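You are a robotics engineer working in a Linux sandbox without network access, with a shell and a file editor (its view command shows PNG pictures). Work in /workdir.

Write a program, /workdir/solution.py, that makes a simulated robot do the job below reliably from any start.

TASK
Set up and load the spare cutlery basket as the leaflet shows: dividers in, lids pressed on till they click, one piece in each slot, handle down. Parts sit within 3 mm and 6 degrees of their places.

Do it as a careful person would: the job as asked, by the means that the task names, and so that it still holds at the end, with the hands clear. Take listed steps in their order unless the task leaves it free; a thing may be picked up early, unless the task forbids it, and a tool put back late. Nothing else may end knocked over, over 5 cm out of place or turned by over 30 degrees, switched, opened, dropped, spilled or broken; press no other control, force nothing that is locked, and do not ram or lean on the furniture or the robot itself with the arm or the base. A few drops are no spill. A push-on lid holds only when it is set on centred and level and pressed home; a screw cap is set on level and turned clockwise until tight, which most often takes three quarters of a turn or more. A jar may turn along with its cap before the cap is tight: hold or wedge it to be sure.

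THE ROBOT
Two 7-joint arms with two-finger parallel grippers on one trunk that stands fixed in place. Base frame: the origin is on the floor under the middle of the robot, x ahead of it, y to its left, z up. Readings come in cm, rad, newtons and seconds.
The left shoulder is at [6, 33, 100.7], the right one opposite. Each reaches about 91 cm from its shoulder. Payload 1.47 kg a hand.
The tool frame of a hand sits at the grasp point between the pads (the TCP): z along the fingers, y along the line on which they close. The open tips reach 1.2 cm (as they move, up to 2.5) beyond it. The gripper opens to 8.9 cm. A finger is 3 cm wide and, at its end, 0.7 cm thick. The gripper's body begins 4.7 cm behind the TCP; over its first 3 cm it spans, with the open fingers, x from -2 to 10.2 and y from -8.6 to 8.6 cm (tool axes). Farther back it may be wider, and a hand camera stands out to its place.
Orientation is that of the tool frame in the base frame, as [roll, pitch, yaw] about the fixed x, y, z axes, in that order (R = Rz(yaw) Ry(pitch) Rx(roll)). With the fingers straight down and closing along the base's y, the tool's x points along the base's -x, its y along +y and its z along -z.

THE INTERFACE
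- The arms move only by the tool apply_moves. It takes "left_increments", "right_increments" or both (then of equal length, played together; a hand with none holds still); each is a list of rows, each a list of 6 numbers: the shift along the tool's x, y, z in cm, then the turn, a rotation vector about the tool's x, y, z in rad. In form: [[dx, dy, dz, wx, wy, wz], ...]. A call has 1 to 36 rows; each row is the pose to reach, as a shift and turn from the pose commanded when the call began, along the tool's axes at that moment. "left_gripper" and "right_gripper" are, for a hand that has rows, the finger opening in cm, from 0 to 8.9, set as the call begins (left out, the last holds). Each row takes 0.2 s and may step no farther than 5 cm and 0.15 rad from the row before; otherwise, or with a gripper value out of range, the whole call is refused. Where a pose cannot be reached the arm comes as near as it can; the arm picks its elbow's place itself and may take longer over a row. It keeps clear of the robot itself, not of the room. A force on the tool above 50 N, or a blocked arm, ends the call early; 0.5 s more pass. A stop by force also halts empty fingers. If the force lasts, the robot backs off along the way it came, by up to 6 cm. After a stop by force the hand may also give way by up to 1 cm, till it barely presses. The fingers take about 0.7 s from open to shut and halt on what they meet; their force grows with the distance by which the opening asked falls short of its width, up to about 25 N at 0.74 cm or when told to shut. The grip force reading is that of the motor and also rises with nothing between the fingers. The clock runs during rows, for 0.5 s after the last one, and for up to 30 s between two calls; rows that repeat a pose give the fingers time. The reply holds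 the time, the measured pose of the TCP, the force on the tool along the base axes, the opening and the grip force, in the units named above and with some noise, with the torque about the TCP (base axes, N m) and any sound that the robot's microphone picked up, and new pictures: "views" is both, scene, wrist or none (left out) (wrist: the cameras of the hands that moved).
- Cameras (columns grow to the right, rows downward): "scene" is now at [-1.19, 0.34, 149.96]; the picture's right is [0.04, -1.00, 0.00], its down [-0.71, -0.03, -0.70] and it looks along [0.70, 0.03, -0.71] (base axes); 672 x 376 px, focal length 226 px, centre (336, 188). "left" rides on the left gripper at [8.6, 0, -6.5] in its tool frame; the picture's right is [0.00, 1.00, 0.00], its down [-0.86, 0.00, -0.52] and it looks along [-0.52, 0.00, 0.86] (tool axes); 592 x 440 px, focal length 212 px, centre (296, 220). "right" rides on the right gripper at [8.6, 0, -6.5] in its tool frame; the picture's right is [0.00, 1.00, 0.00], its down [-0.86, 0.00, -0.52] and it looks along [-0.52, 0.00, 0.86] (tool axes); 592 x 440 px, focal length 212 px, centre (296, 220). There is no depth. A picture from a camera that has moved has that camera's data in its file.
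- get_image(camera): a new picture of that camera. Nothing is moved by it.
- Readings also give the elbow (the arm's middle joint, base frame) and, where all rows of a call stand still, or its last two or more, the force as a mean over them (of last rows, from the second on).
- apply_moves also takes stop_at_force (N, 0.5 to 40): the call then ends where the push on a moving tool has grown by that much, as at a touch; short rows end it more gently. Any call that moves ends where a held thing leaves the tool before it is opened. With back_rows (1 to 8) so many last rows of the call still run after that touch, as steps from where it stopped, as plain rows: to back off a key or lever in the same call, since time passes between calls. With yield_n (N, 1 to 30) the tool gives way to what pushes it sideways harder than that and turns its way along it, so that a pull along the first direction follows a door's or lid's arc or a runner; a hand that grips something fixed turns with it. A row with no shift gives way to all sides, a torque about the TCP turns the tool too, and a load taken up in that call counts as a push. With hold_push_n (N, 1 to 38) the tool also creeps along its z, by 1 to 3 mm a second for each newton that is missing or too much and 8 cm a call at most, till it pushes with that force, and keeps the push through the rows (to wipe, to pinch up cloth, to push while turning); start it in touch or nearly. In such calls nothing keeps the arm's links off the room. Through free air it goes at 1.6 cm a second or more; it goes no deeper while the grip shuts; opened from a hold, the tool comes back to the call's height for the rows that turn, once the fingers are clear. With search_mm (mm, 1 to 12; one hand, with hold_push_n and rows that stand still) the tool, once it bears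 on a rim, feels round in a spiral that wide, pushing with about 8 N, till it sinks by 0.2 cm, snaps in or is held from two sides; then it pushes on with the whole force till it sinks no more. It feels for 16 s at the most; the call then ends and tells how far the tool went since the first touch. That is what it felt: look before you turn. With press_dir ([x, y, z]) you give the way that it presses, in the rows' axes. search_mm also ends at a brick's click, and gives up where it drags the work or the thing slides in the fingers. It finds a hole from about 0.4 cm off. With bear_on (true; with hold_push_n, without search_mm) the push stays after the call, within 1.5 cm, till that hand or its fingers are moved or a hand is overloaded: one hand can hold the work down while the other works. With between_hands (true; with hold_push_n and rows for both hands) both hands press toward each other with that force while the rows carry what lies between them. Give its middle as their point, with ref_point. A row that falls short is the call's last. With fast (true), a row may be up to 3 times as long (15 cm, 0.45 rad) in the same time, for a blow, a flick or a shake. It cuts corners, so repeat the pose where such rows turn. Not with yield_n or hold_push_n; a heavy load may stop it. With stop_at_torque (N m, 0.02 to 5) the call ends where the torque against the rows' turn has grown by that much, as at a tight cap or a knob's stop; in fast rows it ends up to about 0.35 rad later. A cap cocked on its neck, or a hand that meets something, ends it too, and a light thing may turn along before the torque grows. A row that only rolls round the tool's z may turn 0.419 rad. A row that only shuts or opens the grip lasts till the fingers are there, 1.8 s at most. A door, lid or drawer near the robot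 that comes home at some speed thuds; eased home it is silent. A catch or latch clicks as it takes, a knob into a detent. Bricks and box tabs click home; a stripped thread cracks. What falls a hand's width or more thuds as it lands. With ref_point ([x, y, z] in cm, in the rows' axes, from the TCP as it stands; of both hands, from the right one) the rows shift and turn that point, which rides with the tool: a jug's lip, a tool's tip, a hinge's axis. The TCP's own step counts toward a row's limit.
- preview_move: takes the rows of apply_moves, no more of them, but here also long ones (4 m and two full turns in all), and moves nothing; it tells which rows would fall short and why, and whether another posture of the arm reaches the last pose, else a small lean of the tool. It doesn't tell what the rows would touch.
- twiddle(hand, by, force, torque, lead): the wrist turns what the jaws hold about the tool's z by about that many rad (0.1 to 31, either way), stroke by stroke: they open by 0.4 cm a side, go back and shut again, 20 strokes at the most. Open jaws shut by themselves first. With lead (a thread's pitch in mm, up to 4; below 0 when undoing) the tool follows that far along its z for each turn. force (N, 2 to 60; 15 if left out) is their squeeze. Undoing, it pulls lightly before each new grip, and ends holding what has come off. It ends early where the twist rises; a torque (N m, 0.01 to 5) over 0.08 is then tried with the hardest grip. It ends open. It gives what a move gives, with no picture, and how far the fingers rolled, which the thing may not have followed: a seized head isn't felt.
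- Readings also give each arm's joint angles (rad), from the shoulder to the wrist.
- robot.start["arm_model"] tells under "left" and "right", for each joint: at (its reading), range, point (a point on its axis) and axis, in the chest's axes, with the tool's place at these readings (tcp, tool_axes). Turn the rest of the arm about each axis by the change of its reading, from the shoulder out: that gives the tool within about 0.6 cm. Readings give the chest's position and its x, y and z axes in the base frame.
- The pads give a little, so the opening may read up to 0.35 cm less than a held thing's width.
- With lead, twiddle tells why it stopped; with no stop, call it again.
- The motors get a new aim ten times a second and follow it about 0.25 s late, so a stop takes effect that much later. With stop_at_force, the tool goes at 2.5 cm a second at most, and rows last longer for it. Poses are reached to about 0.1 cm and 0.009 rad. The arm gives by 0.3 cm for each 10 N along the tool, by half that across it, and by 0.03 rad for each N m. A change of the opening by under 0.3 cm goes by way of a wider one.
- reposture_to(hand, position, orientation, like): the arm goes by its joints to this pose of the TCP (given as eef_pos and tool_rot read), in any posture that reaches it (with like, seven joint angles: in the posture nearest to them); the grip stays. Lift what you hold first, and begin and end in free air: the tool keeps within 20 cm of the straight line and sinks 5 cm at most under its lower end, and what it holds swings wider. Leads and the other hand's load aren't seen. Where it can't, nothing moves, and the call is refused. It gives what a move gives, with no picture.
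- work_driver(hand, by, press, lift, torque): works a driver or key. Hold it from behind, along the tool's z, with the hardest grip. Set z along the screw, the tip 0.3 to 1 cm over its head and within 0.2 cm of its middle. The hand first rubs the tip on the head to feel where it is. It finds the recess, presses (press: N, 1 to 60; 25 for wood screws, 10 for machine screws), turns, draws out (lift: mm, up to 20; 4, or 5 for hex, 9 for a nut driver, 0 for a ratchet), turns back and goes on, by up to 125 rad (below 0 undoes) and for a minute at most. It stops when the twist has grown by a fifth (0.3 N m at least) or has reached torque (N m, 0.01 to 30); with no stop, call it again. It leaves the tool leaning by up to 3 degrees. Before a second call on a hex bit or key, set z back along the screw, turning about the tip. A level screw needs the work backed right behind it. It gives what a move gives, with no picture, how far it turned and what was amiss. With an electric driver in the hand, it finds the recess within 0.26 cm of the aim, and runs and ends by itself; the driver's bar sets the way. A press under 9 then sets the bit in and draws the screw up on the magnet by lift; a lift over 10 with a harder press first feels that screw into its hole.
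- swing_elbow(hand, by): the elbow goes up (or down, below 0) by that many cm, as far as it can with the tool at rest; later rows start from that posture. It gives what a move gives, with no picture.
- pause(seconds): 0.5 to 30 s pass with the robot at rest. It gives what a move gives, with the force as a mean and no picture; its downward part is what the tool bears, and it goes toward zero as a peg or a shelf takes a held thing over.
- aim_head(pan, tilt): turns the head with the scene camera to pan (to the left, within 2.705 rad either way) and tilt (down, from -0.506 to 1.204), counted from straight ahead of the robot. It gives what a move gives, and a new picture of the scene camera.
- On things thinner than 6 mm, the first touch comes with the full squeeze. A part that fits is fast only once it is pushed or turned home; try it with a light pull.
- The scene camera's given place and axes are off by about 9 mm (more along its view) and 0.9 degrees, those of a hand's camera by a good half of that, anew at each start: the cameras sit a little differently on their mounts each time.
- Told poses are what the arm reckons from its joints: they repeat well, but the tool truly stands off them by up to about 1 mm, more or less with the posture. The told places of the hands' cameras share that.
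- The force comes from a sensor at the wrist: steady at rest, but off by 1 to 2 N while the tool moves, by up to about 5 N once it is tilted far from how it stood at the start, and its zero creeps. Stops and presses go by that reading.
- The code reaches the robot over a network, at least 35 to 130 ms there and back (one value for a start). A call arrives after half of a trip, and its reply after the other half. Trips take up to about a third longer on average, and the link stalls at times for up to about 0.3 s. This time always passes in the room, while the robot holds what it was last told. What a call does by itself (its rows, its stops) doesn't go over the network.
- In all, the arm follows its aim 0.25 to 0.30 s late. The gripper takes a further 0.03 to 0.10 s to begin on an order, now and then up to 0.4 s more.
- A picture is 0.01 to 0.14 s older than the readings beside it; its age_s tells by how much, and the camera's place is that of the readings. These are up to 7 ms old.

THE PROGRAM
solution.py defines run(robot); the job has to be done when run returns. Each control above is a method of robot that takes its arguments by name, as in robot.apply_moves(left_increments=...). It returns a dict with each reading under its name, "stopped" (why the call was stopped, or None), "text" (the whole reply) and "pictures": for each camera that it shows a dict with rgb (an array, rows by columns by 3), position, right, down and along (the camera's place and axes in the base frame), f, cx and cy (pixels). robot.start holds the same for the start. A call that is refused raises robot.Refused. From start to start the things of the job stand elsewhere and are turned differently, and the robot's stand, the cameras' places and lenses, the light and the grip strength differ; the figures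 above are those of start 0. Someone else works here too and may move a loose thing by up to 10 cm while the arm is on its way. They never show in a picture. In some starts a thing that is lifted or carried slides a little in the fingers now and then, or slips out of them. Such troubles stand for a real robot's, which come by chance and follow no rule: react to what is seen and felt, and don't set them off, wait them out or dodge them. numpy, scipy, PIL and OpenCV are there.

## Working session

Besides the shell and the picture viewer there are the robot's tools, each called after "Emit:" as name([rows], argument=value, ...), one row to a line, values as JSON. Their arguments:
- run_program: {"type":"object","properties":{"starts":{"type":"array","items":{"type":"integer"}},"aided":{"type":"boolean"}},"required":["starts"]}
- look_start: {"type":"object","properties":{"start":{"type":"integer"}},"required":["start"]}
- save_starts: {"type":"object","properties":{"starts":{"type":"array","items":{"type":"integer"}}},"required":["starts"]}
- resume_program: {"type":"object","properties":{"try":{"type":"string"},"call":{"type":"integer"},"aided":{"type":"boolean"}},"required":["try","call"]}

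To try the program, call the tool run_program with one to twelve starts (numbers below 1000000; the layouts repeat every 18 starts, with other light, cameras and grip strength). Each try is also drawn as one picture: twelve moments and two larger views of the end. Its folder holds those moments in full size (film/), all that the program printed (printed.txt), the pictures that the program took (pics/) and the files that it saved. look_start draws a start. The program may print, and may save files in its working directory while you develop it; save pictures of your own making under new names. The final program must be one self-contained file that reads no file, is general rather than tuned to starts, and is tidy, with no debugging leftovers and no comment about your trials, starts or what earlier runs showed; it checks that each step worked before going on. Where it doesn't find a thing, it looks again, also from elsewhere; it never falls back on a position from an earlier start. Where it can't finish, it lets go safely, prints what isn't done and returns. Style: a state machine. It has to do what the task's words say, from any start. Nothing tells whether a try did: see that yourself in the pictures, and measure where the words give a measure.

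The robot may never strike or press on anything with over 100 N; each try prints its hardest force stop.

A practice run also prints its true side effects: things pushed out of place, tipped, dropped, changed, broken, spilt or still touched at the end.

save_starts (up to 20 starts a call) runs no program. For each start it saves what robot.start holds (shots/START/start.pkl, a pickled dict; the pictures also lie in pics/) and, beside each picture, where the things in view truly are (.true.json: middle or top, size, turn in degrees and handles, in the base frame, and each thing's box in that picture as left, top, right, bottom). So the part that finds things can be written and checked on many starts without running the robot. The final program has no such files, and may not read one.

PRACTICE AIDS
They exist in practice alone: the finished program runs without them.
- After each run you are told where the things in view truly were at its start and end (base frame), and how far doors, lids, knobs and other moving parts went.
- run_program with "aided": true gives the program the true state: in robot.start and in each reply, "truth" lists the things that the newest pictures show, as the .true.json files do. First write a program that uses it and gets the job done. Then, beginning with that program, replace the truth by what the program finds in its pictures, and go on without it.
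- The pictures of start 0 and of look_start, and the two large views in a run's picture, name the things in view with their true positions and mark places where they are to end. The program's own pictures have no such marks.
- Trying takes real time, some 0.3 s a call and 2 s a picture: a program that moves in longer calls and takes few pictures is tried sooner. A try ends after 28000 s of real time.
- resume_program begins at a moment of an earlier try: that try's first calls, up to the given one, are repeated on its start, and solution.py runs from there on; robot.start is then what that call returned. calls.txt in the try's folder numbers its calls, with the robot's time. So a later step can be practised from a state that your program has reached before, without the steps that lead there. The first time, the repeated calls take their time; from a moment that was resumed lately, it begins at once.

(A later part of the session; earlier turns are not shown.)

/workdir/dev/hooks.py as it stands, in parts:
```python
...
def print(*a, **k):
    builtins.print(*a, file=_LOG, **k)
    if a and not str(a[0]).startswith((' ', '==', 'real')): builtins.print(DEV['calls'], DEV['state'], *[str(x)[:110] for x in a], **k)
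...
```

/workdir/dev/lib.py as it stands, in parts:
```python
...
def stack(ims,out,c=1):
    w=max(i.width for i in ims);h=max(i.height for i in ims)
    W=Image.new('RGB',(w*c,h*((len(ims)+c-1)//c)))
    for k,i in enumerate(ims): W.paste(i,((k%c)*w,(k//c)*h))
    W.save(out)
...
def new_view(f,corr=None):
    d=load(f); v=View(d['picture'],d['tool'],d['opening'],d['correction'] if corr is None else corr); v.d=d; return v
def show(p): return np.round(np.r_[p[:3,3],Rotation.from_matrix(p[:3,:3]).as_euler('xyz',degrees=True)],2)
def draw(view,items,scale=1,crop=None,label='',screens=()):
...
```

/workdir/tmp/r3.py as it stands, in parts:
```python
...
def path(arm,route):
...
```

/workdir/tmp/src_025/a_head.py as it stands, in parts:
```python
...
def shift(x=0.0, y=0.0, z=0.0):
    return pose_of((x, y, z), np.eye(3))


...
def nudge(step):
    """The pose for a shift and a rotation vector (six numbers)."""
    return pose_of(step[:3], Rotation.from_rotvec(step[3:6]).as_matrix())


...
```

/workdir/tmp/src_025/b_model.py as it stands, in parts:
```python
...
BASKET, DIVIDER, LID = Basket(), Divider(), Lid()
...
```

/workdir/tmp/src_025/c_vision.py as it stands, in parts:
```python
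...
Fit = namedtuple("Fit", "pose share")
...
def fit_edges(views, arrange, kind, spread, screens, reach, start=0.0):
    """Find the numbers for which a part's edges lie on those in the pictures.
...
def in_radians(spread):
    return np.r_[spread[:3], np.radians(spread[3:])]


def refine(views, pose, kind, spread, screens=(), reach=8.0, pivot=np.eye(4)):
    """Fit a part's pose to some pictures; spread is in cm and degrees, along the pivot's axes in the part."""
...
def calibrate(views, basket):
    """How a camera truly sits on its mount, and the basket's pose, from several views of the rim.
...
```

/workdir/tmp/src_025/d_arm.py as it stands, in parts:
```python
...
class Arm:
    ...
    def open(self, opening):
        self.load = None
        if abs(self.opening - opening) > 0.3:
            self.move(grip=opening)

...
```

View /workdir/tmp/last.png

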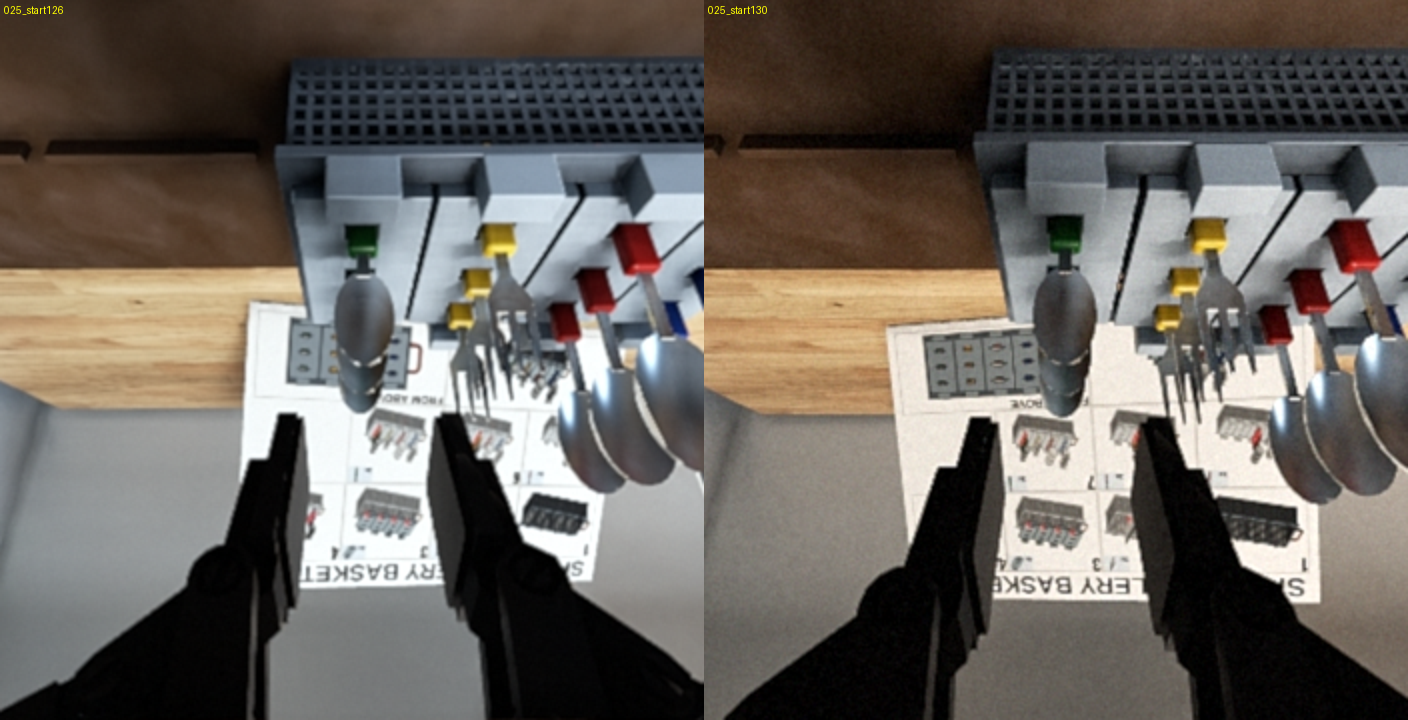

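```bash
cd /workdir; export OMP_NUM_THREADS=1; head -75 runs/025_start137/log.txt | cut -c1-210; ls runs/025_start137 | grep -E "^v00[0-4]"
```

```text
== find_basket divider 1 (call 0, cpu 1, real 0)
  1 t2 r app 1 [44.13, -26.07, 101.88] F [-0.1, 0.0, 0.0] w 0.0 q [1.6, -0.8, -1.0, 2.2, -0.7, 1.5, -2.4]
  2 t4 l rep  [34.9, 44.24, 105.31] F [0.8, 0.7, -0.2] w 8.88 q [-0.4, -0.7, -0.1, 2.4, 0.2, 1.3, -1.2]
  3 t9 r rep  [50.0, -3.99, 104.75] F [-0.2, 0.3, 0.1] w 0.0 q [0.7, -0.1, 0.0, 2.1, -0.5, 0.8, 1.0]
  look v0004_find_basket_r.pkl
     fit Assembly share 0.86 moved [-0.01  0.    0.32] [ 0.34 -0.44  0.34] at [ 64.05 -12.7   75.12] [ 0.34 -0.44  0.34]
     fit Assembly share 0.86 moved [-0.01  0.    0.32] [ 0.34 -0.44  0.34] at [ 64.05 -12.7   75.12] [ 0.34 -0.44  0.34]
     fit Assembly share 0.21 moved [ 0.36  0.61 -0.45] [ 0.13 -0.1   0.88] at [82.78  5.93 74.35] [ 0.13 -0.1   8.88]
     fit Assembly share 0.32 moved [ 1.15  1.92 -1.75] [-0.53  0.12 -0.89] at [83.36  7.23 73.05] [-0.53  0.12  7.11]
     fit Assembly share 0.17 moved [-0.31  0.08  0.15] [-0.37 -0.43 -0.56] at [81.99  8.5  74.96] [-0.37 -0.43  7.45]
     fit Assembly share 0.16 moved [-0.32  0.08  0.16] [-0.36 -0.42 -0.56] at [81.98  8.5  74.96] [-0.36 -0.42  7.44]
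== calibrate divider 1 (call 4, cpu 3, real 9)
  5 t12 r rep  [54.94, -14.77, 92.63] F [0.0, -0.1, 0.0] w 0.0 q [0.5, -0.0, -0.1, 2.4, -0.6, 0.3, 0.9]
  look v0006_calibrate_r.pkl
  7 t17 r rep  [54.1, -24.32, 97.04] F [0.0, 0.0, -0.1] w 0.0 q [-0.1, 0.1, -0.0, 2.0, 0.8, 1.3, -2.1]
  8 t18 r app 4 [54.0, -24.29, 92.0] F [0.0, 0.2, -0.1] w 0.0 q [-0.1, 0.2, -0.0, 2.1, 0.9, 1.2, -2.2]
  look v0009_calibrate_r.pkl
  10 t21 r rep  [56.58, -18.69, 95.28] F [0.1, 0.2, -0.1] w 0.0 q [0.2, -0.1, 0.1, 2.3, -0.7, 0.4, -2.0]
  look v0011_calibrate_r.pkl
  12 t26 r rep  [53.04, -16.2, 94.84] F [0.0, 0.0, -0.3] w 0.0 q [0.2, 0.1, 0.1, 2.0, 0.2, 1.0, 1.8]
  look v0013_calibrate_r.pkl
     calibration [-0.41  0.04  0.44  0.47  0.04 -0.05] basket [ 64.13 -12.29  74.8    0.    -0.     0.22] share 0.34 4
divider 1: the right camera's pictures of the basket do not agree
== recover divider 1 (call 13, cpu 21, real 97)
  14 t45 r app 1 [53.06, -16.2, 94.8] F [0.1, 0.0, -0.1] w 1.2 q [0.2, 0.1, 0.1, 2.0, 0.2, 1.0, 1.8]
== find_basket divider 1 (call 14, cpu 21, real 107)
  15 t46 r app 1 [53.07, -16.21, 94.8] F [0.1, 0.0, 0.0] w 0.0 q [0.2, 0.1, 0.1, 2.0, 0.2, 1.0, 1.8]
  16 t48 r rep  [45.94, -12.71, 104.76] F [0.1, 0.1, 0.0] w 0.0 q [0.4, -0.4, 0.1, 2.4, -0.3, 0.7, 0.8]
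  look v0017_find_basket_r.pkl
     fit Assembly share 0.94 moved [ 0.22 -0.03  0.02] [ 0.06 -0.3   0.22] at [ 64.25 -12.27  74.82] [ 0.06 -0.3   0.22]
     fit Assembly share 0.94 moved [ 0.22 -0.03  0.02] [ 0.06 -0.3   0.22] at [ 64.25 -12.27  74.82] [ 0.06 -0.3   0.22]
     fit Assembly share 0.72 moved [0.18 0.03 0.09] [-0.08  0.05  0.12] at [64.16 -9.22 74.89] [-0.08  0.05  0.12]
     fit Assembly share 0.72 moved [0.18 0.03 0.09] [-0.08  0.05  0.12] at [64.16 -9.22 74.89] [-0.08  0.05  0.12]
     fit Assembly share 0.29 moved [ 1.26  0.66 -0.6 ] [-0.23  0.15 -1.96] at [ 65.9  -50.96  74.2 ] [ -0.23   0.15 -89.96]
     fit Assembly share 0.29 moved [ 1.26  0.66 -0.6 ] [-0.22  0.15 -1.96] at [ 65.9  -50.96  74.2 ] [ -0.23   0.15 -89.96]
     fit Assembly share 0.92 moved [0.22 0.46 0.02] [ 0.1 -0.3 -0.1] at [ 64.25 -12.27  74.82] [ 0.1  -0.3   0.24]
     fit Assembly share 0.92 moved [0.22 0.46 0.02] [ 0.1 -0.3 -0.1] at [ 64.25 -12.27  74.82] [ 0.11 -0.3   0.24]
== calibrate divider 1 (call 17, cpu 23, real 121)
  18 t51 r rep  [55.24, -14.31, 92.67] F [0.0, 0.2, -0.2] w 0.0 q [0.3, -0.0, 0.1, 2.4, -0.6, 0.3, 0.9]
  look v0019_calibrate_r.pkl
  20 t56 r rep  [54.3, -23.78, 97.04] F [0.1, -0.1, -0.2] w 0.0 q [-0.1, 0.1, 0.0, 2.0, 0.8, 1.3, -2.1]
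  21 t57 r app 4 [54.22, -23.76, 92.02] F [0.2, -0.2, -0.3] w 0.0 q [-0.1, 0.2, 0.0, 2.1, 0.9, 1.2, -2.2]
  look v0022_calibrate_r.pkl
  23 t60 r rep  [56.79, -18.18, 95.29] F [-0.1, 0.1, -0.1] w 0.0 q [0.2, -0.0, 0.1, 2.3, -0.7, 0.4, -2.0]
  look v0024_calibrate_r.pkl
  25 t65 r rep  [53.21, -15.71, 94.76] F [0.1, 0.1, -0.2] w 0.0 q [0.2, 0.1, 0.1, 2.0, 0.2, 1.0, 1.8]
  look v0026_calibrate_r.pkl
     calibration [-0.35  0.04  0.45  0.44 -0.12  0.01] basket [ 64.1  -12.25  74.79  -0.    -0.     0.18] share 0.49 4
divider 1: the right camera's pictures of the basket do not agree
== recover divider 1 (call 26, cpu 40, real 210)
  27 t83 r app 1 [53.21, -15.72, 94.77] F [0.0, 0.1, -0.1] w 1.2 q [0.2, 0.1, 0.1, 2.0, 0.2, 1.0, 1.8]
== find_basket divider 1 (call 27, cpu 40, real 218)
  28 t84 r app 1 [53.21, -15.72, 94.77] F [0.0, 0.1, -0.1] w 0.0 q [0.2, 0.1, 0.1, 2.0, 0.2, 1.0, 1.8]
  29 t86 r rep  [46.13, -12.25, 104.84] F [0.3, 0.0, -0.4] w 0.0 q [0.4, -0.4, 0.1, 2.4, -0.3, 0.7, 0.8]
  look v0030_find_basket_r.pkl
     fit Assembly share 0.75 moved [ 0.26  0.02 -0.08] [ 0.11 -0.27  0.16] at [ 64.25 -12.24  74.72] [ 0.11 -0.27  0.16]
     fit Assembly share 0.75 moved [ 0.26  0.02 -0.08] [ 0.11 -0.27  0.16] at [ 64.25 -12.24  74.72] [ 0.11 -0.27  0.16]
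     fit Assembly share 0.69 moved [ 0.38  0.05 -0.09] [-0.01  0.14  0.13] at [ 67.81 -12.23  74.71] [-0.01  0.14  0.13]
     fit Assembly share 0.69 moved [ 0.38  0.05 -0.09] [-0.01  0.14  0.14] at [ 67.81 -12.23  74.71] [-0.01  0.14  0.14]
     fit Assembly share 0.28 moved [ 1.28  0.65 -0.61] [-0.66  0.2  -2.16] at [ 65.81 -50.76  74.19] [ -0.67   0.19 -90.16]
     fit Assembly share 0.28 moved [ 1.29  0.65 -0.62] [-0.65  0.18 -2.14] at [ 65.81 -50.77  74.18] [ -0.66   0.17 -90.14]
     fit Assembly share 0.75 moved [ 0.01  0.02 -0.08] [ 0.12 -0.28 -0.05] at [ 64.25 -12.23  74.72] [ 0.12 -0.28  0.17]
     fit Assembly share 0.75 moved [ 0.01  0.02 -0.08] [ 0.12 -0.27 -0.05] at [ 64.25 -12.23  74.72] [ 0.12 -0.27  0.17]
== calibrate divider 1 (call 30, cpu 43, real 233)
  31 t90 r rep  [55.16, -14.2, 92.64] F [0.3, 0.4, -0.6] w 0.0 q [0.3, -0.0, 0.1, 2.4, -0.6, 0.3, 0.9]
  look v0032_calibrate_r.pkl
  33 t94 r rep  [54.28, -23.76, 97.09] F [0.3, 0.1, -0.4] w 0.0 q [-0.1, 0.1, -0.0, 2.0, 0.8, 1.3, -2.1]
  34 t96 r app 4 [54.2, -23.77, 92.0] F [0.0, 0.0, -0.3] w 0.0 q [-0.1, 0.2, 0.0, 2.1, 0.9, 1.2, -2.2]
  look v0035_calibrate_r.pkl
  36 t99 r rep  [56.85, -18.16, 95.32] F [0.4, 0.4, -0.5] w 0.0 q [0.2, -0.0, 0.1, 2.3, -0.7, 0.4, -2.0]
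  look v0037_calibrate_r.pkl
  38 t104 r rep  [53.26, -15.69, 94.79] F [0.2, 0.1, -0.3] w 0.0 q [0.2, 0.1, 0.1, 2.0, 0.2, 1.0, 1.8]
  look v0039_calibrate_r.pkl
     calibration [-0.4  -0.1   0.32  0.3  -0.05  0.11] basket [ 64.22 -12.23  74.8   -0.    -0.     0.09] share 0.70 4
  40 t118 l app 1 [34.9, 44.23, 105.29] F [1.1, 0.7, -0.2] w 0.0 q [-0.4, -0.7, -0.1, 2.4, 0.2, 1.3, -1.2]
v0004_find_basket_r.pkl
v0006_calibrate_r.pkl
v0009_calibrate_r.pkl
v0011_calibrate_r.pkl
v0013_calibrate_r.pkl
v0017_find_basket_r.pkl
v0019_calibrate_r.pkl
v0022_calibrate_r.pkl
v0024_calibrate_r.pkl
v0026_calibrate_r.pkl
v0030_find_basket_r.pkl
v0032_calibrate_r.pkl
v0035_calibrate_r.pkl
v0037_calibrate_r.pkl
v0039_calibrate_r.pkl
v0043_calibrate_l.pkl
v0045_calibrate_l.pkl
v0047_calibrate_l.pkl
v0049_calibrate_l.pkl
```

```bash
cd /workdir; export OMP_NUM_THREADS=1; awk '/== hand_over coffee spoon 3/{f=1} f' runs/025_start127/log.txt | head -90 | cut -c1-230
```

```text
== hand_over coffee spoon 3 (call 560, cpu 144, real 1461)
  561 t1061 r rep  [54.58, -40.86, 88.38] F [-0.3, -0.7, -0.7] w 1.41 q [-0.1, 0.2, -0.0, 2.1, 0.0, 0.9, 1.1]
  562 t1063 r app 4 [54.6, -40.85, 83.27] F [-0.2, -0.8, -0.5] w 1.41 q [-0.1, 0.3, -0.0, 2.1, 0.0, 0.8, 1.1]
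  563 t1065 r rep  [54.61, -17.29, 83.29] F [0.0, -0.9, -0.4] w 1.41 q [0.3, 0.3, -0.0, 2.1, 0.0, 0.8, 1.6]
  564 t1068 l rep  [39.98, 28.17, 98.71] F [0.6, -0.9, 0.9] w 3.49 q [0.1, -0.7, 0.3, 2.7, -0.3, 0.8, -0.2]
  565 t1070 l rep  [45.15, 12.14, 92.13] F [2.0, -0.9, 0.9] w 3.49 q [0.6, -0.3, -0.1, 2.6, -1.6, 0.3, 1.0]
  566 t1072 l rep  [50.28, -3.82, 85.44] F [2.2, 1.3, 0.5] w 3.49 q [0.3, 0.6, 0.1, 2.1, -1.3, -0.7, 0.5]
  look v0567_hand_over_r.pkl
  look v0568_hand_over_l.pkl
     match moved [-0.15  0.    0.2 ] [ 0.  1. -0.]
     fit coffee spoon share 0.77 moved [-0.03 -0.03 -0.1 ] [ 0.01 -0.03  0.43] at [ 53.62 -14.21  81.85] [  0.22   0.85 108.52]
     fit Head share 0.89 moved [ 0.   -0.02  0.07] [ 0.01 -1.17 -0.09] at [ 55.98 -21.22  81.94] [  0.23  -0.32 108.43]
  569 t1073 l app 3 [50.8, -5.71, 84.61] F [1.8, 1.4, 0.1] w 3.49 q [0.3, 0.6, 0.1, 2.1, -1.3, -0.7, 0.5]
  570 t1076 l app 8 [51.68, -8.42, 82.59] F [2.0, 1.4, 0.0] w 3.49 q [0.3, 0.7, 0.1, 2.0, -1.2, -0.7, 0.5]
  571 t1077 l app 1 [51.69, -8.41, 82.58] F [2.1, 1.7, 0.3] w 2.43 q [0.3, 0.7, 0.1, 2.0, -1.2, -0.7, 0.5]
  572 t1078 r app 1 [54.62, -17.2, 83.3] F [0.2, -0.7, -0.3] w 2.75 q [0.3, 0.3, -0.0, 2.1, 0.0, 0.8, 1.6]
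  573 t1080 r app 4 [54.61, -17.16, 90.35] F [0.0, -0.7, 0.0] w 2.75 q [0.3, 0.2, -0.0, 2.0, 0.0, 1.0, 1.6]
== insert_piece coffee spoon 3 (call 573, cpu 146, real 1488)
  574 t1084 r rep  [34.88, -44.28, 105.28] F [-0.1, -0.8, -0.3] w 2.75 q [-0.4, -0.7, -0.1, 2.4, 0.2, 1.3, -1.2]
  575 t1086 l app 3 [51.68, -8.38, 87.64] F [1.8, 1.5, -0.1] w 2.43 q [0.3, 0.6, 0.1, 1.9, -1.4, -0.6, 0.7]
coffee spoon 3: reposture_to was refused: it found no way there; nothing moved
== recover coffee spoon 3 (call 577, cpu 147, real 1496)
  578 t1087 l app 1 [51.69, -8.37, 87.62] F [2.1, 1.5, -0.2] w 2.43 q [0.3, 0.6, 0.1, 1.9, -1.4, -0.6, 0.7]
  579 t1088 l app 2 [51.73, -8.36, 89.43] F [2.0, 1.6, -0.1] w 2.43 q [0.3, 0.6, 0.1, 1.9, -1.5, -0.6, 0.8]
coffee spoon 3: reposture_to was refused: it found no way there; nothing moved
== recover coffee spoon 3 (call 581, cpu 148, real 1500)
  582 t1090 l app 1 [51.72, -8.36, 89.4] F [1.8, 1.6, -0.2] w 2.43 q [0.3, 0.6, 0.1, 1.9, -1.5, -0.6, 0.8]
== lay_down coffee spoon 3 (call 582, cpu 148, real 1501)
  583 t1096 l app 5 [45.66, -8.33, 99.34] F [1.8, 1.4, -0.3] w 2.43 q [0.3, 0.3, 0.1, 2.0, -1.7, -0.6, 1.2]
  584 t1097 l rep  [47.17, -1.6, 97.45] F [2.2, -0.5, 0.7] w 2.43 q [0.8, -0.1, -0.1, 2.4, -1.6, 0.2, 1.1]
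  585 t1100 l rep  [48.6, 5.02, 95.43] F [1.0, 0.1, 0.2] w 2.43 q [0.4, -0.1, 0.2, 2.3, 0.0, 0.6, -0.6]
  586 t1103 l rep  [50.11, 11.6, 93.47] F [1.6, 2.1, -0.4] w 2.43 q [0.0, 0.1, 0.1, 2.2, 1.2, 1.1, -2.2]
  587 t1104 l app 6 [53.04, 11.69, 83.45] F [1.2, 2.0, -0.3] w 2.43 q [0.0, 0.4, 0.1, 2.1, 1.2, 1.0, -2.4]
  588 t1106 l app 3 [52.96, 11.76, 79.47] F [1.0, 2.2, -0.4] w 2.43 q [-0.0, 0.5, 0.1, 2.1, 1.3, 1.0, -2.5]
  589 t1108 l app 17 [52.99, 11.71, 77.48] F [1.3, 2.0, -0.1] w 2.43 q [-0.0, 0.5, 0.1, 2.1, 1.3, 0.9, -2.5] stopped in row 12 (left hand): the force on the tool changed by as much as was asked; the commanded pose now lies on the 
  590 t1110 l app 1 [52.99, 11.71, 77.48] F [1.2, 1.9, -0.1] w 3.68 q [-0.0, 0.5, 0.1, 2.1, 1.3, 0.9, -2.5]
  591 t1111 l app 4 [53.08, 11.62, 85.41] F [1.2, 1.9, -0.3] w 3.68 q [-0.0, 0.4, 0.1, 2.1, 1.2, 1.0, -2.4]
== choose coffee spoon 3 (call 591, cpu 152, real 1531)
     plan left [53.04 -1.85 75.25  0.    0.   90.  ] cost 4.31 (0, np.int64(5), np.False_)
== pick coffee spoon 3 (call 591, cpu 153, real 1532)
  592 t1113 l app 1 [53.09, 11.61, 85.41] F [1.2, 2.1, -0.1] w 2.82 q [-0.0, 0.4, 0.1, 2.1, 1.2, 1.0, -2.4]
  593 t1115 l app 4 [53.19, 11.6, 95.4] F [1.2, 1.7, -0.2] w 2.82 q [-0.0, 0.2, 0.1, 2.1, 1.1, 1.1, -2.1]
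  594 t1121 l rep  [52.99, 2.5, 96.76] F [-0.7, -0.3, 0.5] w 2.82 q [0.8, 0.6, -0.2, 1.2, -0.3, 1.6, 2.3]
  595 t1123 l app 6 [53.0, 2.55, 86.82] F [-0.9, -0.5, 0.5] w 2.82 q [0.8, 0.7, -0.1, 1.4, -0.3, 1.4, 2.4]
  look v0596_pick_l.pkl
     fit coffee spoon share 0.68 moved [-0.12  0.01 -0.94] [ 0.04 -0.54 -1.29] at [53.02  5.66 75.29] [ 0.04 -0.54 88.53]
     fit coffee spoon share 0.73 moved [ 0.08  0.09 -0.16] [-0.02  0.6  -1.54] at [53.02  5.63 75.07] [-0.03  0.6  88.46]
     match moved [0. 0. 0.] [-0. -0. -0.]
     fit coffee spoon share 0.74 moved [ 0.   -0.01 -0.  ] [-0.   0.  -0.1] at [53.03  5.63 75.14] [-0.    0.   88.37]
  597 t1124 l app 4 [53.0, 2.54, 80.74] F [-0.7, -0.8, 0.2] w 2.82 q [0.8, 0.7, -0.1, 1.5, -0.3, 1.3, 2.4]
  598 t1126 l app 9 [52.95, 2.54, 78.28] F [-1.1, -0.5, 1.0] w 2.82 q [0.8, 0.8, -0.1, 1.5, -0.3, 1.2, 2.4] stopped in row 8 (left hand): the force on the tool changed by as much as was asked; the commanded pose now lies on the ro
coffee spoon 3: the fingers met something above the coffee spoon
== recover coffee spoon 3 (call 598, cpu 154, real 1547)
  599 t1127 l app 1 [52.94, 2.54, 78.28] F [-0.8, -0.8, 0.4] w 4.0 q [0.8, 0.8, -0.1, 1.5, -0.3, 1.2, 2.4]
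  600 t1130 l app 10 [52.88, 2.59, 94.53] F [-0.9, -0.8, 0.2] w 4.0 q [0.8, 0.6, -0.1, 1.3, -0.3, 1.6, 2.3]
== find_basket coffee spoon 3 (call 600, cpu 154, real 1550)
  601 t1131 r app 1 [34.9, -44.27, 105.28] F [-0.1, -0.6, -0.2] w 0.0 q [-0.4, -0.7, -0.1, 2.4, 0.2, 1.3, -1.2]
  602 t1136 l rep  [34.89, 44.28, 105.24] F [0.8, -0.3, 0.4] w 4.0 q [-0.3, -0.7, -0.2, 2.4, 0.2, 1.3, -1.2]
  603 t1140 r rep  [51.23, -2.57, 104.83] F [-0.2, -0.4, -0.2] w 0.0 q [0.6, -0.1, 0.1, 2.1, -0.5, 0.8, 1.0]
  look v0604_find_basket_r.pkl
     fit Assembly share 0.80 moved [ 0.62 -0.01 -0.09] [ 0.29 -0.33  0.15] at [69.44 -2.39 74.71] [ 0.29 -0.33  0.15]
     fit Assembly share 0.80 moved [ 0.62 -0.01 -0.09] [ 0.29 -0.33  0.15] at [69.44 -2.39 74.71] [ 0.29 -0.33  0.15]
     fit Assembly share 0.35 moved [-0.   -0.05  0.46] [ 0.8   0.2  -2.19] at [74.97 -7.94 75.26] [ 0.79  0.22 89.81]
     fit Assembly share 0.20 moved [-1.25 -0.89 -1.76] [ 0.35 -0.77 -1.24] at [75.91 -9.02 73.04] [ 0.36 -0.77 90.75]
     fit Assembly share 0.83 moved [ 0.21  0.22 -0.14] [ 0.01 -0.4  -0.05] at [69.54 -2.44 74.66] [ 0.01 -0.4   0.09]
     fit Assembly share 0.82 moved [ 0.21  0.22 -0.14] [ 0.01 -0.4  -0.05] at [69.54 -2.44 74.66] [ 0.01 -0.4   0.09]
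== inspect coffee spoon 3 (call 604, cpu 156, real 1563)
  605 t1144 r rep  [46.63, -11.47, 90.99] F [0.1, -0.4, 0.0] w 0.0 q [1.0, 0.2, 0.0, 2.6, 1.3, -0.8, -0.4]
  look v0606_inspect_r.pkl
     fit Assembly share 0.79 moved [-0.19  0.06  0.02] [ 0.04 -0.09 -0.02] at [69.31 -2.38 74.82] [ 0.04 -0.09  0.07]
     fit Assembly share 0.80 moved [-0.19  0.06  0.02] [ 0.04 -0.09 -0.02] at [69.31 -2.38 74.82] [ 0.04 -0.09  0.07]
== search coffee spoon 3 (call 606, cpu 157, real 1568)
  607 t1147 r rep  [44.31, -35.36, 96.8] F [0.2, -0.5, -0.1] w 0.0 q [-0.2, -0.6, 0.2, 2.8, 0.3, 0.4, -0.3]
  look v0608_search_r.pkl
  609 t1150 r rep  [43.87, -2.25, 96.76] F [-0.1, -0.6, -0.1] w 0.0 q [0.7, -0.2, 0.1, 2.4, -0.6, 0.6, 1.2]
  look v0610_search_r.pkl
  611 t1152 l app 1 [34.9, 44.27, 105.25] F [0.5, -0.2, 0.4] w 0.0 q [-0.3, -0.7, -0.2, 2.4, 0.2, 1.3, -1.2]
  612 t1155 r rep  [34.88, -44.29, 105.3] F [0.2, -0.5, -0.1] w 0.0 q [-0.4, -0.7, -0.1, 2.4, 0.2, 1.3, -1.2]
  613 t1157 l rep  [43.53, 30.68, 96.85] F [0.9, -1.0, 0.9] w 0.0 q [-0.2, -0.7, 0.4, 2.8, 0.4, 0.5, -0.2]
  look v0614_search_l.pkl
     loose coffee spoon [51.66 -8.63 76.2  -0.01 -0.   89.43] [51.71 -3.83 76.2 ]
== choose coffee spoon 3 (call 614, cpu 158, real 1583)
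     plan right [51.66 -8.63 76.2  -0.01 -0.   89.43] cost 6.27 (0, np.int64(46), np.False_)
== pick coffee spoon 3 (call 614, cpu 159, real 1585)
  615 t1159 r app 1 [34.89, -44.31, 105.31] F [0.2, -0.5, -0.1] w 2.82 q [-0.4, -0.7, -0.1, 2.4, 0.2, 1.3, -1.2]
  616 t1161 l rep  [34.85, 44.3, 105.35] F [1.0, -0.3, 0.4] w 0.0 q [-0.4, -0.7, -0.1, 2.4, 0.2, 1.3, -1.2]
  617 t1164 r rep  [51.64, -7.88, 87.77] F [0.3, -0.6, 0.1] w 2.82 q [0.3, 0.2, 0.1, 2.2, 0.7, 0.7, -1.7]
  look v0618_pick_r.pkl
     fit coffee spoon share 0.67 moved [ 0.01 -0.1  -1.04] [ 0.01 -0.81 -0.05] at [51.77 -1.11 75.2 ] [ 0.01 -0.81 89.64]
     fit coffee spoon share 0.67 moved [ 0.12 -0.04 -1.03] [ 0.01 -0.82  0.2 ] at [51.77 -1.11 75.2 ] [ 0.01 -0.82 89.63]
```

```bash
cd /workdir; export OMP_NUM_THREADS=1; grep -n -E "^ *(57[3-9]|58[0-6])" runs/025_start127/calls.txt | cut -c1-330; awk '/== hand_over coffee spoon 3/{f=1} f' runs/024_start96/log.txt | grep -v -E "^     |look" | sed -n 8,30p | cut -c1-200; grep -l "was refused" runs/0[12]*/log.txt | wc -l;  grep -h "was refused" runs/02[2-5]*/log.txt | cut -c1-70 | sort | uniq -c
```

```text
573:573 1079.8 s apply_moves
574:574 1083.9 s reposture_to
575:575 1085.6 s apply_moves
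576:576 1086.9 s apply_moves
577:577 1087.9 s apply_moves
578:578 1089.6 s apply_moves
579:579 1095.5 s apply_moves
580:580 1097.2 s reposture_to
581:581 1099.8 s reposture_to
582:582 1102.7 s reposture_to
583:583 1104.4 s apply_moves
584:584 1105.6 s apply_moves
585:585 1108.5 s apply_moves
586:586 1109.5 s apply_moves
  709 t1412 l rep  [43.03, -8.54, 85.56] F [0.4, 1.8, 1.1] w 3.47 q [0.5, 0.7, -0.1, 2.0, -1.5, -0.9, 0.6]
  712 t1414 l app 2 [42.91, -10.06, 84.57] F [0.7, 0.9, 1.1] w 3.47 q [0.5, 0.7, -0.1, 2.0, -1.5, -0.9, 0.6]
  713 t1416 l app 9 [42.88, -13.02, 82.43] F [0.6, 1.3, 1.2] w 3.47 q [0.5, 0.8, -0.1, 1.9, -1.5, -0.8, 0.6]
  714 t1417 l app 1 [42.95, -12.98, 82.45] F [1.2, 1.2, 1.2] w 2.43 q [0.5, 0.8, -0.1, 1.9, -1.5, -0.8, 0.6]
  715 t1418 r app 1 [43.06, -23.94, 83.7] F [-0.5, 0.2, 0.4] w 2.8 q [0.1, -0.0, -0.1, 2.6, 0.7, 0.8, -2.1]
  716 t1420 r app 4 [43.02, -24.45, 90.52] F [-0.2, 0.4, 0.4] w 2.8 q [0.1, -0.2, -0.1, 2.5, 0.6, 0.9, -2.0]
== insert_piece coffee spoon 3 (call 716, cpu 207, real 2115)
  717 t1422 r rep  [34.93, -44.29, 105.26] F [-0.2, 0.1, -0.1] w 2.8 q [-0.4, -0.7, -0.1, 2.4, 0.2, 1.3, -1.2]
  718 t1424 l app 4 [42.97, -12.96, 92.45] F [0.9, 1.3, 1.1] w 2.43 q [0.6, 0.6, -0.1, 1.8, -1.7, -0.8, 1.0]
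coffee spoon 3: reposture_to was refused: it found no way there; nothing moved
== recover coffee spoon 3 (call 720, cpu 209, real 2121)
  721 t1425 l app 1 [42.97, -12.96, 92.41] F [0.6, 1.1, 0.8] w 2.43 q [0.6, 0.6, -0.1, 1.8, -1.7, -0.8, 1.0]
coffee spoon 3: reposture_to was refused: it found no way there; nothing moved
== recover coffee spoon 3 (call 723, cpu 209, real 2123)
  724 t1427 l app 1 [42.97, -12.96, 92.41] F [0.9, 1.2, 1.0] w 2.43 q [0.6, 0.6, -0.1, 1.8, -1.7, -0.8, 1.0]
== lay_down coffee spoon 3 (call 724, cpu 209, real 2124)
  725 t1431 l rep  [42.97, 6.62, 83.45] F [0.4, 1.3, 0.6] w 2.43 q [0.0, 0.6, 0.0, 2.2, -1.8, -1.0, 0.4]
  726 t1432 l app 3 [43.03, 6.58, 79.46] F [0.4, 1.0, 0.7] w 2.43 q [0.0, 0.7, 0.0, 2.2, -1.7, -1.0, 0.3]
  727 t1435 l app 17 [43.03, 6.56, 77.53] F [1.0, 1.2, 0.8] w 2.43 q [0.0, 0.8, 0.0, 2.2, -1.7, -1.0, 0.2] stopped in row 11 (left hand): the force on the tool changed by as much as was asked; the com
  728 t1436 l app 1 [43.02, 6.56, 77.53] F [0.6, 1.0, 0.7] w 3.68 q [0.0, 0.8, 0.0, 2.2, -1.7, -1.0, 0.2]
  729 t1438 l app 4 [43.08, 6.61, 85.41] F [0.5, 1.3, 1.3] w 3.68 q [0.1, 0.6, 0.0, 2.2, -1.8, -1.0, 0.5]
== choose coffee spoon 3 (call 729, cpu 212, real 2135)
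== pick coffee spoon 3 (call 729, cpu 213, real 2137)
13
      1 coffee spoon 1: reposture_to was refused: it found no way there; nothi
      1 coffee spoon 2: reposture_to was refused: it found no way there; nothi
      4 coffee spoon 3: reposture_to was refused: it found no way there; nothi
```

```bash
cd /workdir; export OMP_NUM_THREADS=1; cat > tmp/k2.py <<'E'
import sys; sys.path.insert(0,'dev')
from lib import *
d='runs/025_start137/'
ims=[]
for ids in (('0006','0009','0011','0013'),('0019','0022','0024','0026'),('0032','0035','0037','0039')):
    views=[new_view(d+f'v{i}_*.pkl',np.eye(4)) for i in ids]; basket=views[0].d['basket']
    corr,fit=calibrate(views,basket); print(show(corr),show(fit.pose),fit.share)
    for v in views:
        v.camera=v.told@corr; f=refine([v],fit.pose,BASKET,(.05,.05,.05,.05,.05,.05),reach=3.0); print('   ',round(f.share,2),show(f.pose))
        if ids[0]=='0019': ims.append(draw(v,[(fit.pose,BASKET)],scale=1))
stack(ims,'tmp/k2.png',2)
E
python3 tmp/k2.py
```

```text
[-0.41  0.04  0.44  0.47  0.04 -0.05] [ 64.13 -12.29  74.8    0.    -0.     0.22] 0.3388704318936877
    0.93 [ 64.16 -12.32  74.79   0.     0.     0.21]
    0.96 [ 64.12 -12.3   74.75   0.     0.01   0.21]
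    0.61 [ 64.17 -12.3   74.8   -0.01   0.01   0.22]
    0.95 [ 64.17 -12.26  74.84  -0.01   0.01   0.23]
[-0.35  0.04  0.45  0.44 -0.12  0.01] [ 64.1  -12.25  74.79  -0.    -0.     0.18] 0.48514851485148514
    0.94 [ 64.15 -12.3   74.8   -0.     0.     0.18]
    0.92 [ 64.09 -12.3   74.71  -0.     0.01   0.18]
    0.38 [ 64.1  -12.24  74.76  -0.    -0.01   0.18]
    0.97 [ 64.16 -12.17  74.84  -0.01   0.01   0.18]
[-0.4  -0.1   0.32  0.3  -0.05  0.11] [ 64.22 -12.23  74.8   -0.    -0.     0.09] 0.6964980544747081
    0.91 [ 64.24 -12.29  74.86   0.    -0.     0.08]
    0.96 [ 64.17 -12.25  74.78   0.    -0.     0.09]
    0.84 [ 64.21 -12.22  74.77  -0.    -0.01   0.08]
    0.96 [ 64.23 -12.27  74.81   0.01   0.     0.08]
```

View /workdir/tmp/k2.png

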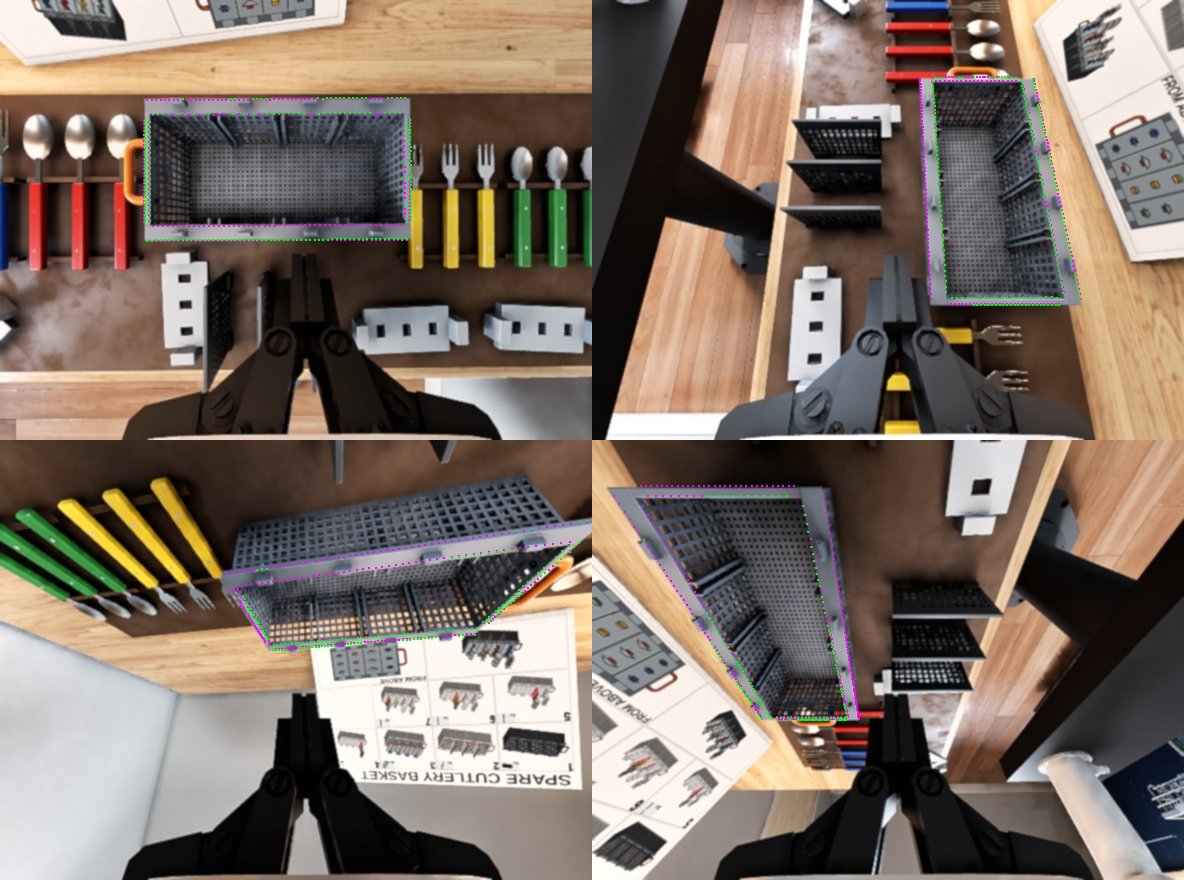

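```bash
cd /workdir; export OMP_NUM_THREADS=1; grep -h "calibration \[" runs/02[2-5]*/log.txt | sed 's/.*share //' | sort | awk '{printf "%s/%s ", $1,$2}'; echo; cat > tmp/k3.py <<'E'
import sys; sys.path.insert(0,'dev')
from lib import *
d='runs/025_start137/'
ids=('0032','0035','0037','0039')
views=[new_view(d+f'v{i}_*.pkl',np.eye(4)) for i in ids]; basket=views[0].d['basket']
def arrange(view, numbers):
    astray = shift(*numbers[12:].reshape(-1, 3)[views.index(view)])
    return astray @ view.told @ nudge(numbers), basket @ nudge(numbers[6:])
spread = np.r_[in_radians((0.7, 0.7, 1.2, 1, 1, 1)), in_radians((0.7, 0.7, 0.02, 0.01, 0.01, 1)), np.full(3 * len(views), 0.07)]
for along, order in product((0.0, -1.5, -3.0, 1.5, 3.0), (views, views[:2] + views[:1:-1])):
    numbers = along * np.eye(len(spread))[2]
    line=''
    for count in range(1, 5):
        numbers, shares = fit_edges(order[:count], arrange, BASKET, spread, (), 18.0 if count==1 else 10.0, numbers)
        line+=f' {np.round(numbers[:3],2)} {np.round(shares,2)}'
    print(along,line,show(nudge(numbers))[3:])
    for k in range(2):
        numbers, shares = fit_edges(order, arrange, BASKET, spread, (), 10.0, numbers); print('      again',show(nudge(numbers)),np.round(shares,2))
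E
python3 tmp/k3.py
```

```text
0.34/4 0.49/4 0.69/4 0.70/4 0.72/4 0.75/4 0.75/4 0.76/4 0.76/4 0.76/4 0.78/4 0.79/4 0.80/4 0.80/4 0.80/4 0.81/4 0.82/4 0.83/4 0.83/4 0.83/4 0.84/4 0.85/3 0.85/4 0.85/4 0.85/4 0.85/4 0.85/4 0.86/4 0.86/4 0.87/4 0.87/4 0.88/4 0.88/4 0.88/4 0.88/4 0.88/4 0.88/4 0.88/4 0.88/4 0.89/3 0.89/3 0.89/4 0.89/4 0.89/4 0.89/4 0.89/4 0.89/4 0.89/4 0.89/4 0.90/4 0.90/4 0.90/4 0.90/4 0.90/4 0.90/4 0.90/4 0.91/3 0.91/4 0.91/4 0.91/4 0.91/4 0.91/4 0.91/4 0.92/3 0.92/4 0.92/4 0.92/4 0.92/4 0.92/4 0.92/4 0.93/3 0.93/4 0.93/4 0.93/4 0.93/4 0.93/4 0.93/4 0.93/4 0.93/4 0.93/4 0.93/4 0.94/4 0.94/4 0.94/4 0.94/4 0.94/4 0.94/4 0.94/4 0.95/3 0.95/4 0.95/4 0.96/4 0.97/4 0.97/4 
0.0  [-0.23 -0.12  0.37] [0.96] [-0.46 -0.04  0.39] [0.98 0.95] [-0.47  0.13  0.45] [0.98 0.95 0.53] [-0.36  0.03  0.45] [0.96 0.96 0.52 0.95] [ 0.42 -0.1  -0.03]
      again [-0.36  0.03  0.45  0.42 -0.1  -0.03] [0.96 0.96 0.52 0.95]
      again [-0.36  0.03  0.45  0.42 -0.09 -0.03] [0.96 0.96 0.52 0.95]
0.0  [-0.23 -0.12  0.37] [0.96] [-0.46 -0.04  0.39] [0.98 0.95] [-0.41 -0.1   0.37] [0.97 0.96 0.96] [-0.37  0.03  0.45] [0.96 0.96 0.95 0.53] [ 0.41 -0.09 -0.02]
      again [-0.36  0.03  0.45  0.42 -0.1  -0.03] [0.96 0.96 0.94 0.53]
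      again [-0.36  0.03  0.45  0.42 -0.1  -0.03] [0.96 0.96 0.95 0.52]
-1.5  [-0.23 -0.12  0.37] [0.96] [-0.46 -0.04  0.39] [0.98 0.95] [-0.47  0.13  0.45] [0.98 0.95 0.53] [-0.36  0.03  0.45] [0.96 0.96 0.52 0.95] [ 0.42 -0.1  -0.03]
      again [-0.36  0.03  0.45  0.42 -0.09 -0.03] [0.96 0.96 0.53 0.95]
      again [-0.36  0.03  0.45  0.42 -0.1  -0.03] [0.96 0.96 0.52 0.95]
-1.5  [-0.23 -0.12  0.37] [0.96] [-0.46 -0.04  0.39] [0.98 0.95] [-0.41 -0.1   0.37] [0.97 0.96 0.96] [-0.36  0.03  0.45] [0.96 0.96 0.95 0.52] [ 0.42 -0.1  -0.02]
      again [-0.36  0.03  0.45  0.42 -0.09 -0.03] [0.96 0.96 0.95 0.53]
      again [-0.37  0.03  0.45  0.42 -0.09 -0.03] [0.96 0.96 0.95 0.52]
-3.0  [ 0.43 -0.17 -1.58] [0.64] [-0.49 -0.13 -1.48] [0.64 0.57] [-0.9  -0.03 -1.55] [0.64 0.57 0.54] [-0.62 -0.19 -1.3 ] [0.71 0.5  0.57 0.4 ] [-0.06  0.43  0.14]
      again [-0.15 -0.2  -0.52  0.11 -0.52  0.14] [0.64 0.62 0.71 0.59]
      again [-0.43 -0.08  0.36  0.3   0.05  0.02] [0.96 0.96 0.83 0.96]
-3.0  [ 0.43 -0.17 -1.58] [0.64] [-0.49 -0.13 -1.48] [0.64 0.57] [-0.22 -0.59 -0.96] [0.57 0.65 0.67] [-0.4  -0.1   0.32] [0.7  0.97 0.86 0.88] [ 0.3  -0.05  0.11]
      again [-0.37  0.03  0.45  0.41 -0.09 -0.02] [0.96 0.96 0.95 0.52]
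      again [-0.36  0.03  0.45  0.42 -0.1  -0.03] [0.96 0.96 0.94 0.52]
1.5  [-0.23 -0.12  0.37] [0.96] [-0.46 -0.04  0.39] [0.98 0.95] [-0.47  0.13  0.45] [0.98 0.95 0.52] [-0.36  0.03  0.45] [0.96 0.96 0.52 0.95] [ 0.42 -0.09 -0.03]
      again [-0.36  0.03  0.45  0.42 -0.1  -0.03] [0.96 0.96 0.52 0.95]
      again [-0.36  0.03  0.45  0.42 -0.1  -0.03] [0.96 0.96 0.52 0.95]
1.5  [-0.23 -0.12  0.37] [0.96] [-0.46 -0.04  0.39] [0.98 0.95] [-0.41 -0.1   0.37] [0.97 0.96 0.96] [-0.36  0.03  0.45] [0.96 0.96 0.95 0.52] [ 0.42 -0.1  -0.03]
      again [-0.36  0.03  0.45  0.42 -0.09 -0.03] [0.96 0.96 0.95 0.53]
      again [-0.36  0.03  0.45  0.42 -0.1  -0.03] [0.96 0.96 0.95 0.53]
3.0  [0.44 0.04 2.97] [0.63] [0.65 0.02 3.21] [0.53 0.54] [0.47 0.13 3.24] [0.5  0.43 0.47] [0.31 0.08 2.87] [0.57 0.45 0.42 0.39] [-0.67 -0.79 -1.91]
      again [ 0.32  0.16  2.82 -0.44 -0.84 -2.13] [0.52 0.48 0.47 0.3 ]
      again [ 0.39  0.15  2.81 -0.44 -1.04 -2.45] [0.49 0.47 0.46 0.32]
3.0  [0.44 0.04 2.97] [0.63] [0.65 0.02 3.21] [0.53 0.54] [0.4  0.28 3.04] [0.43 0.29 0.33] [0.54 0.27 2.95] [0.43 0.35 0.36 0.41] [-0.05 -1.59 -3.2 ]
      again [ 0.43  0.07  2.81 -0.65 -1.44 -2.39] [0.41 0.41 0.38 0.49]
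      again [ 0.49  0.14  2.85 -0.44 -1.51 -2.64] [0.43 0.37 0.38 0.45]
```

```bash
cd /workdir; export OMP_NUM_THREADS=1; cat > tmp/k4.py <<'E'
import sys,re; sys.path.insert(0,'dev')
from lib import *
def calibrate2(views, basket):
    def arrange(view, numbers):
        astray = shift(*numbers[12:].reshape(-1, 3)[views.index(view)])
        return astray @ view.told @ nudge(numbers), basket @ nudge(numbers[6:])
    spread = np.r_[in_radians((0.7, 0.7, 1.2, 1, 1, 1)), in_radians((0.7, 0.7, 0.02, 0.01, 0.01, 1)), np.full(3 * len(views), 0.07)]
    results = []
    for along, (order, last) in product((0.0, -1.5, -3.0, 1.5), ((views, 10.0), (views[:2] + views[:1:-1], 3.0))):
        numbers, shares = along * np.eye(len(spread))[2], [0.0]
        for count, reach in zip(range(1, len(views) + 1), (18.0, 10.0, 10.0, last)):
            numbers, shares = fit_edges(order[:count], arrange, BASKET, spread, (), reach, numbers)
        results.append((nudge(numbers), Fit(basket @ nudge(numbers[6:]), min(shares))))
    return max(results, key=lambda result: result[1].share)
jobs=[]
for f in sorted(glob.glob('runs/02[2-5]*/log.txt')):
    cur=[]
    for l in open(f):
        if l.startswith('== calibrate'): cur=[]
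        m=re.match(r'  look (v\d+_calibrate_.\.pkl)',l)
        if m: cur.append(f[:-7]+m.group(1))
        if 'calibration [' in l: jobs.append((cur,l)); cur=[]
for cur,l in jobs[int(sys.argv[1])::2]:
    old=float(l.split('share')[1].split()[0]); oc=np.array(l.split('[')[1].split(']')[0].split(),float)
    views=[new_view(c,np.eye(4)) for c in cur]
    corr,fit=calibrate2(views,views[0].d['basket'])
    print(cur[0][5:17],cur[0][-5],old,round(fit.share,2),np.round(show(corr)-oc,2) if np.abs(show(corr)-oc).max()>0.04 else '',flush=True)
E
(timeout 560 python3 tmp/k4.py 0 > tmp/k4a.txt & timeout 560 python3 tmp/k4.py 1 > tmp/k4b.txt; wait); cat tmp/k4a.txt tmp/k4b.txt | awk '$3!=$4 || NF>4' ; cat tmp/k4?.txt | wc -l
```

```text
022_start200 r 0.75 0.74 
022_start203 r 0.83 0.81 
023_start84/ r 0.8 0.79 
023_start90/ r 0.93 0.94 
023_start95/ r 0.87 0.88 
024_start96/ r 0.88 0.87 
025_start130 r 0.89 0.88 
025_start135 r 0.76 0.78 
025_start137 r 0.34 0.8 [-0.03 -0.11 -0.07 -0.16  0.03  0.1 ]
025_start137 r 0.7 0.83 [-0.03  0.02  0.04  0.    0.09 -0.09]
022_start206 l 0.96 0.97 
023_start86/ l 0.79 0.8 
024_start99/ l 0.91 0.9 
025_start137 r 0.49 0.82 [-0.08 -0.11 -0.09 -0.13  0.18  0.01]
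025_start137 l 0.69 0.84 [ 0.32 -0.27 -0.18 -0.6  -0.61  0.03]
94
```

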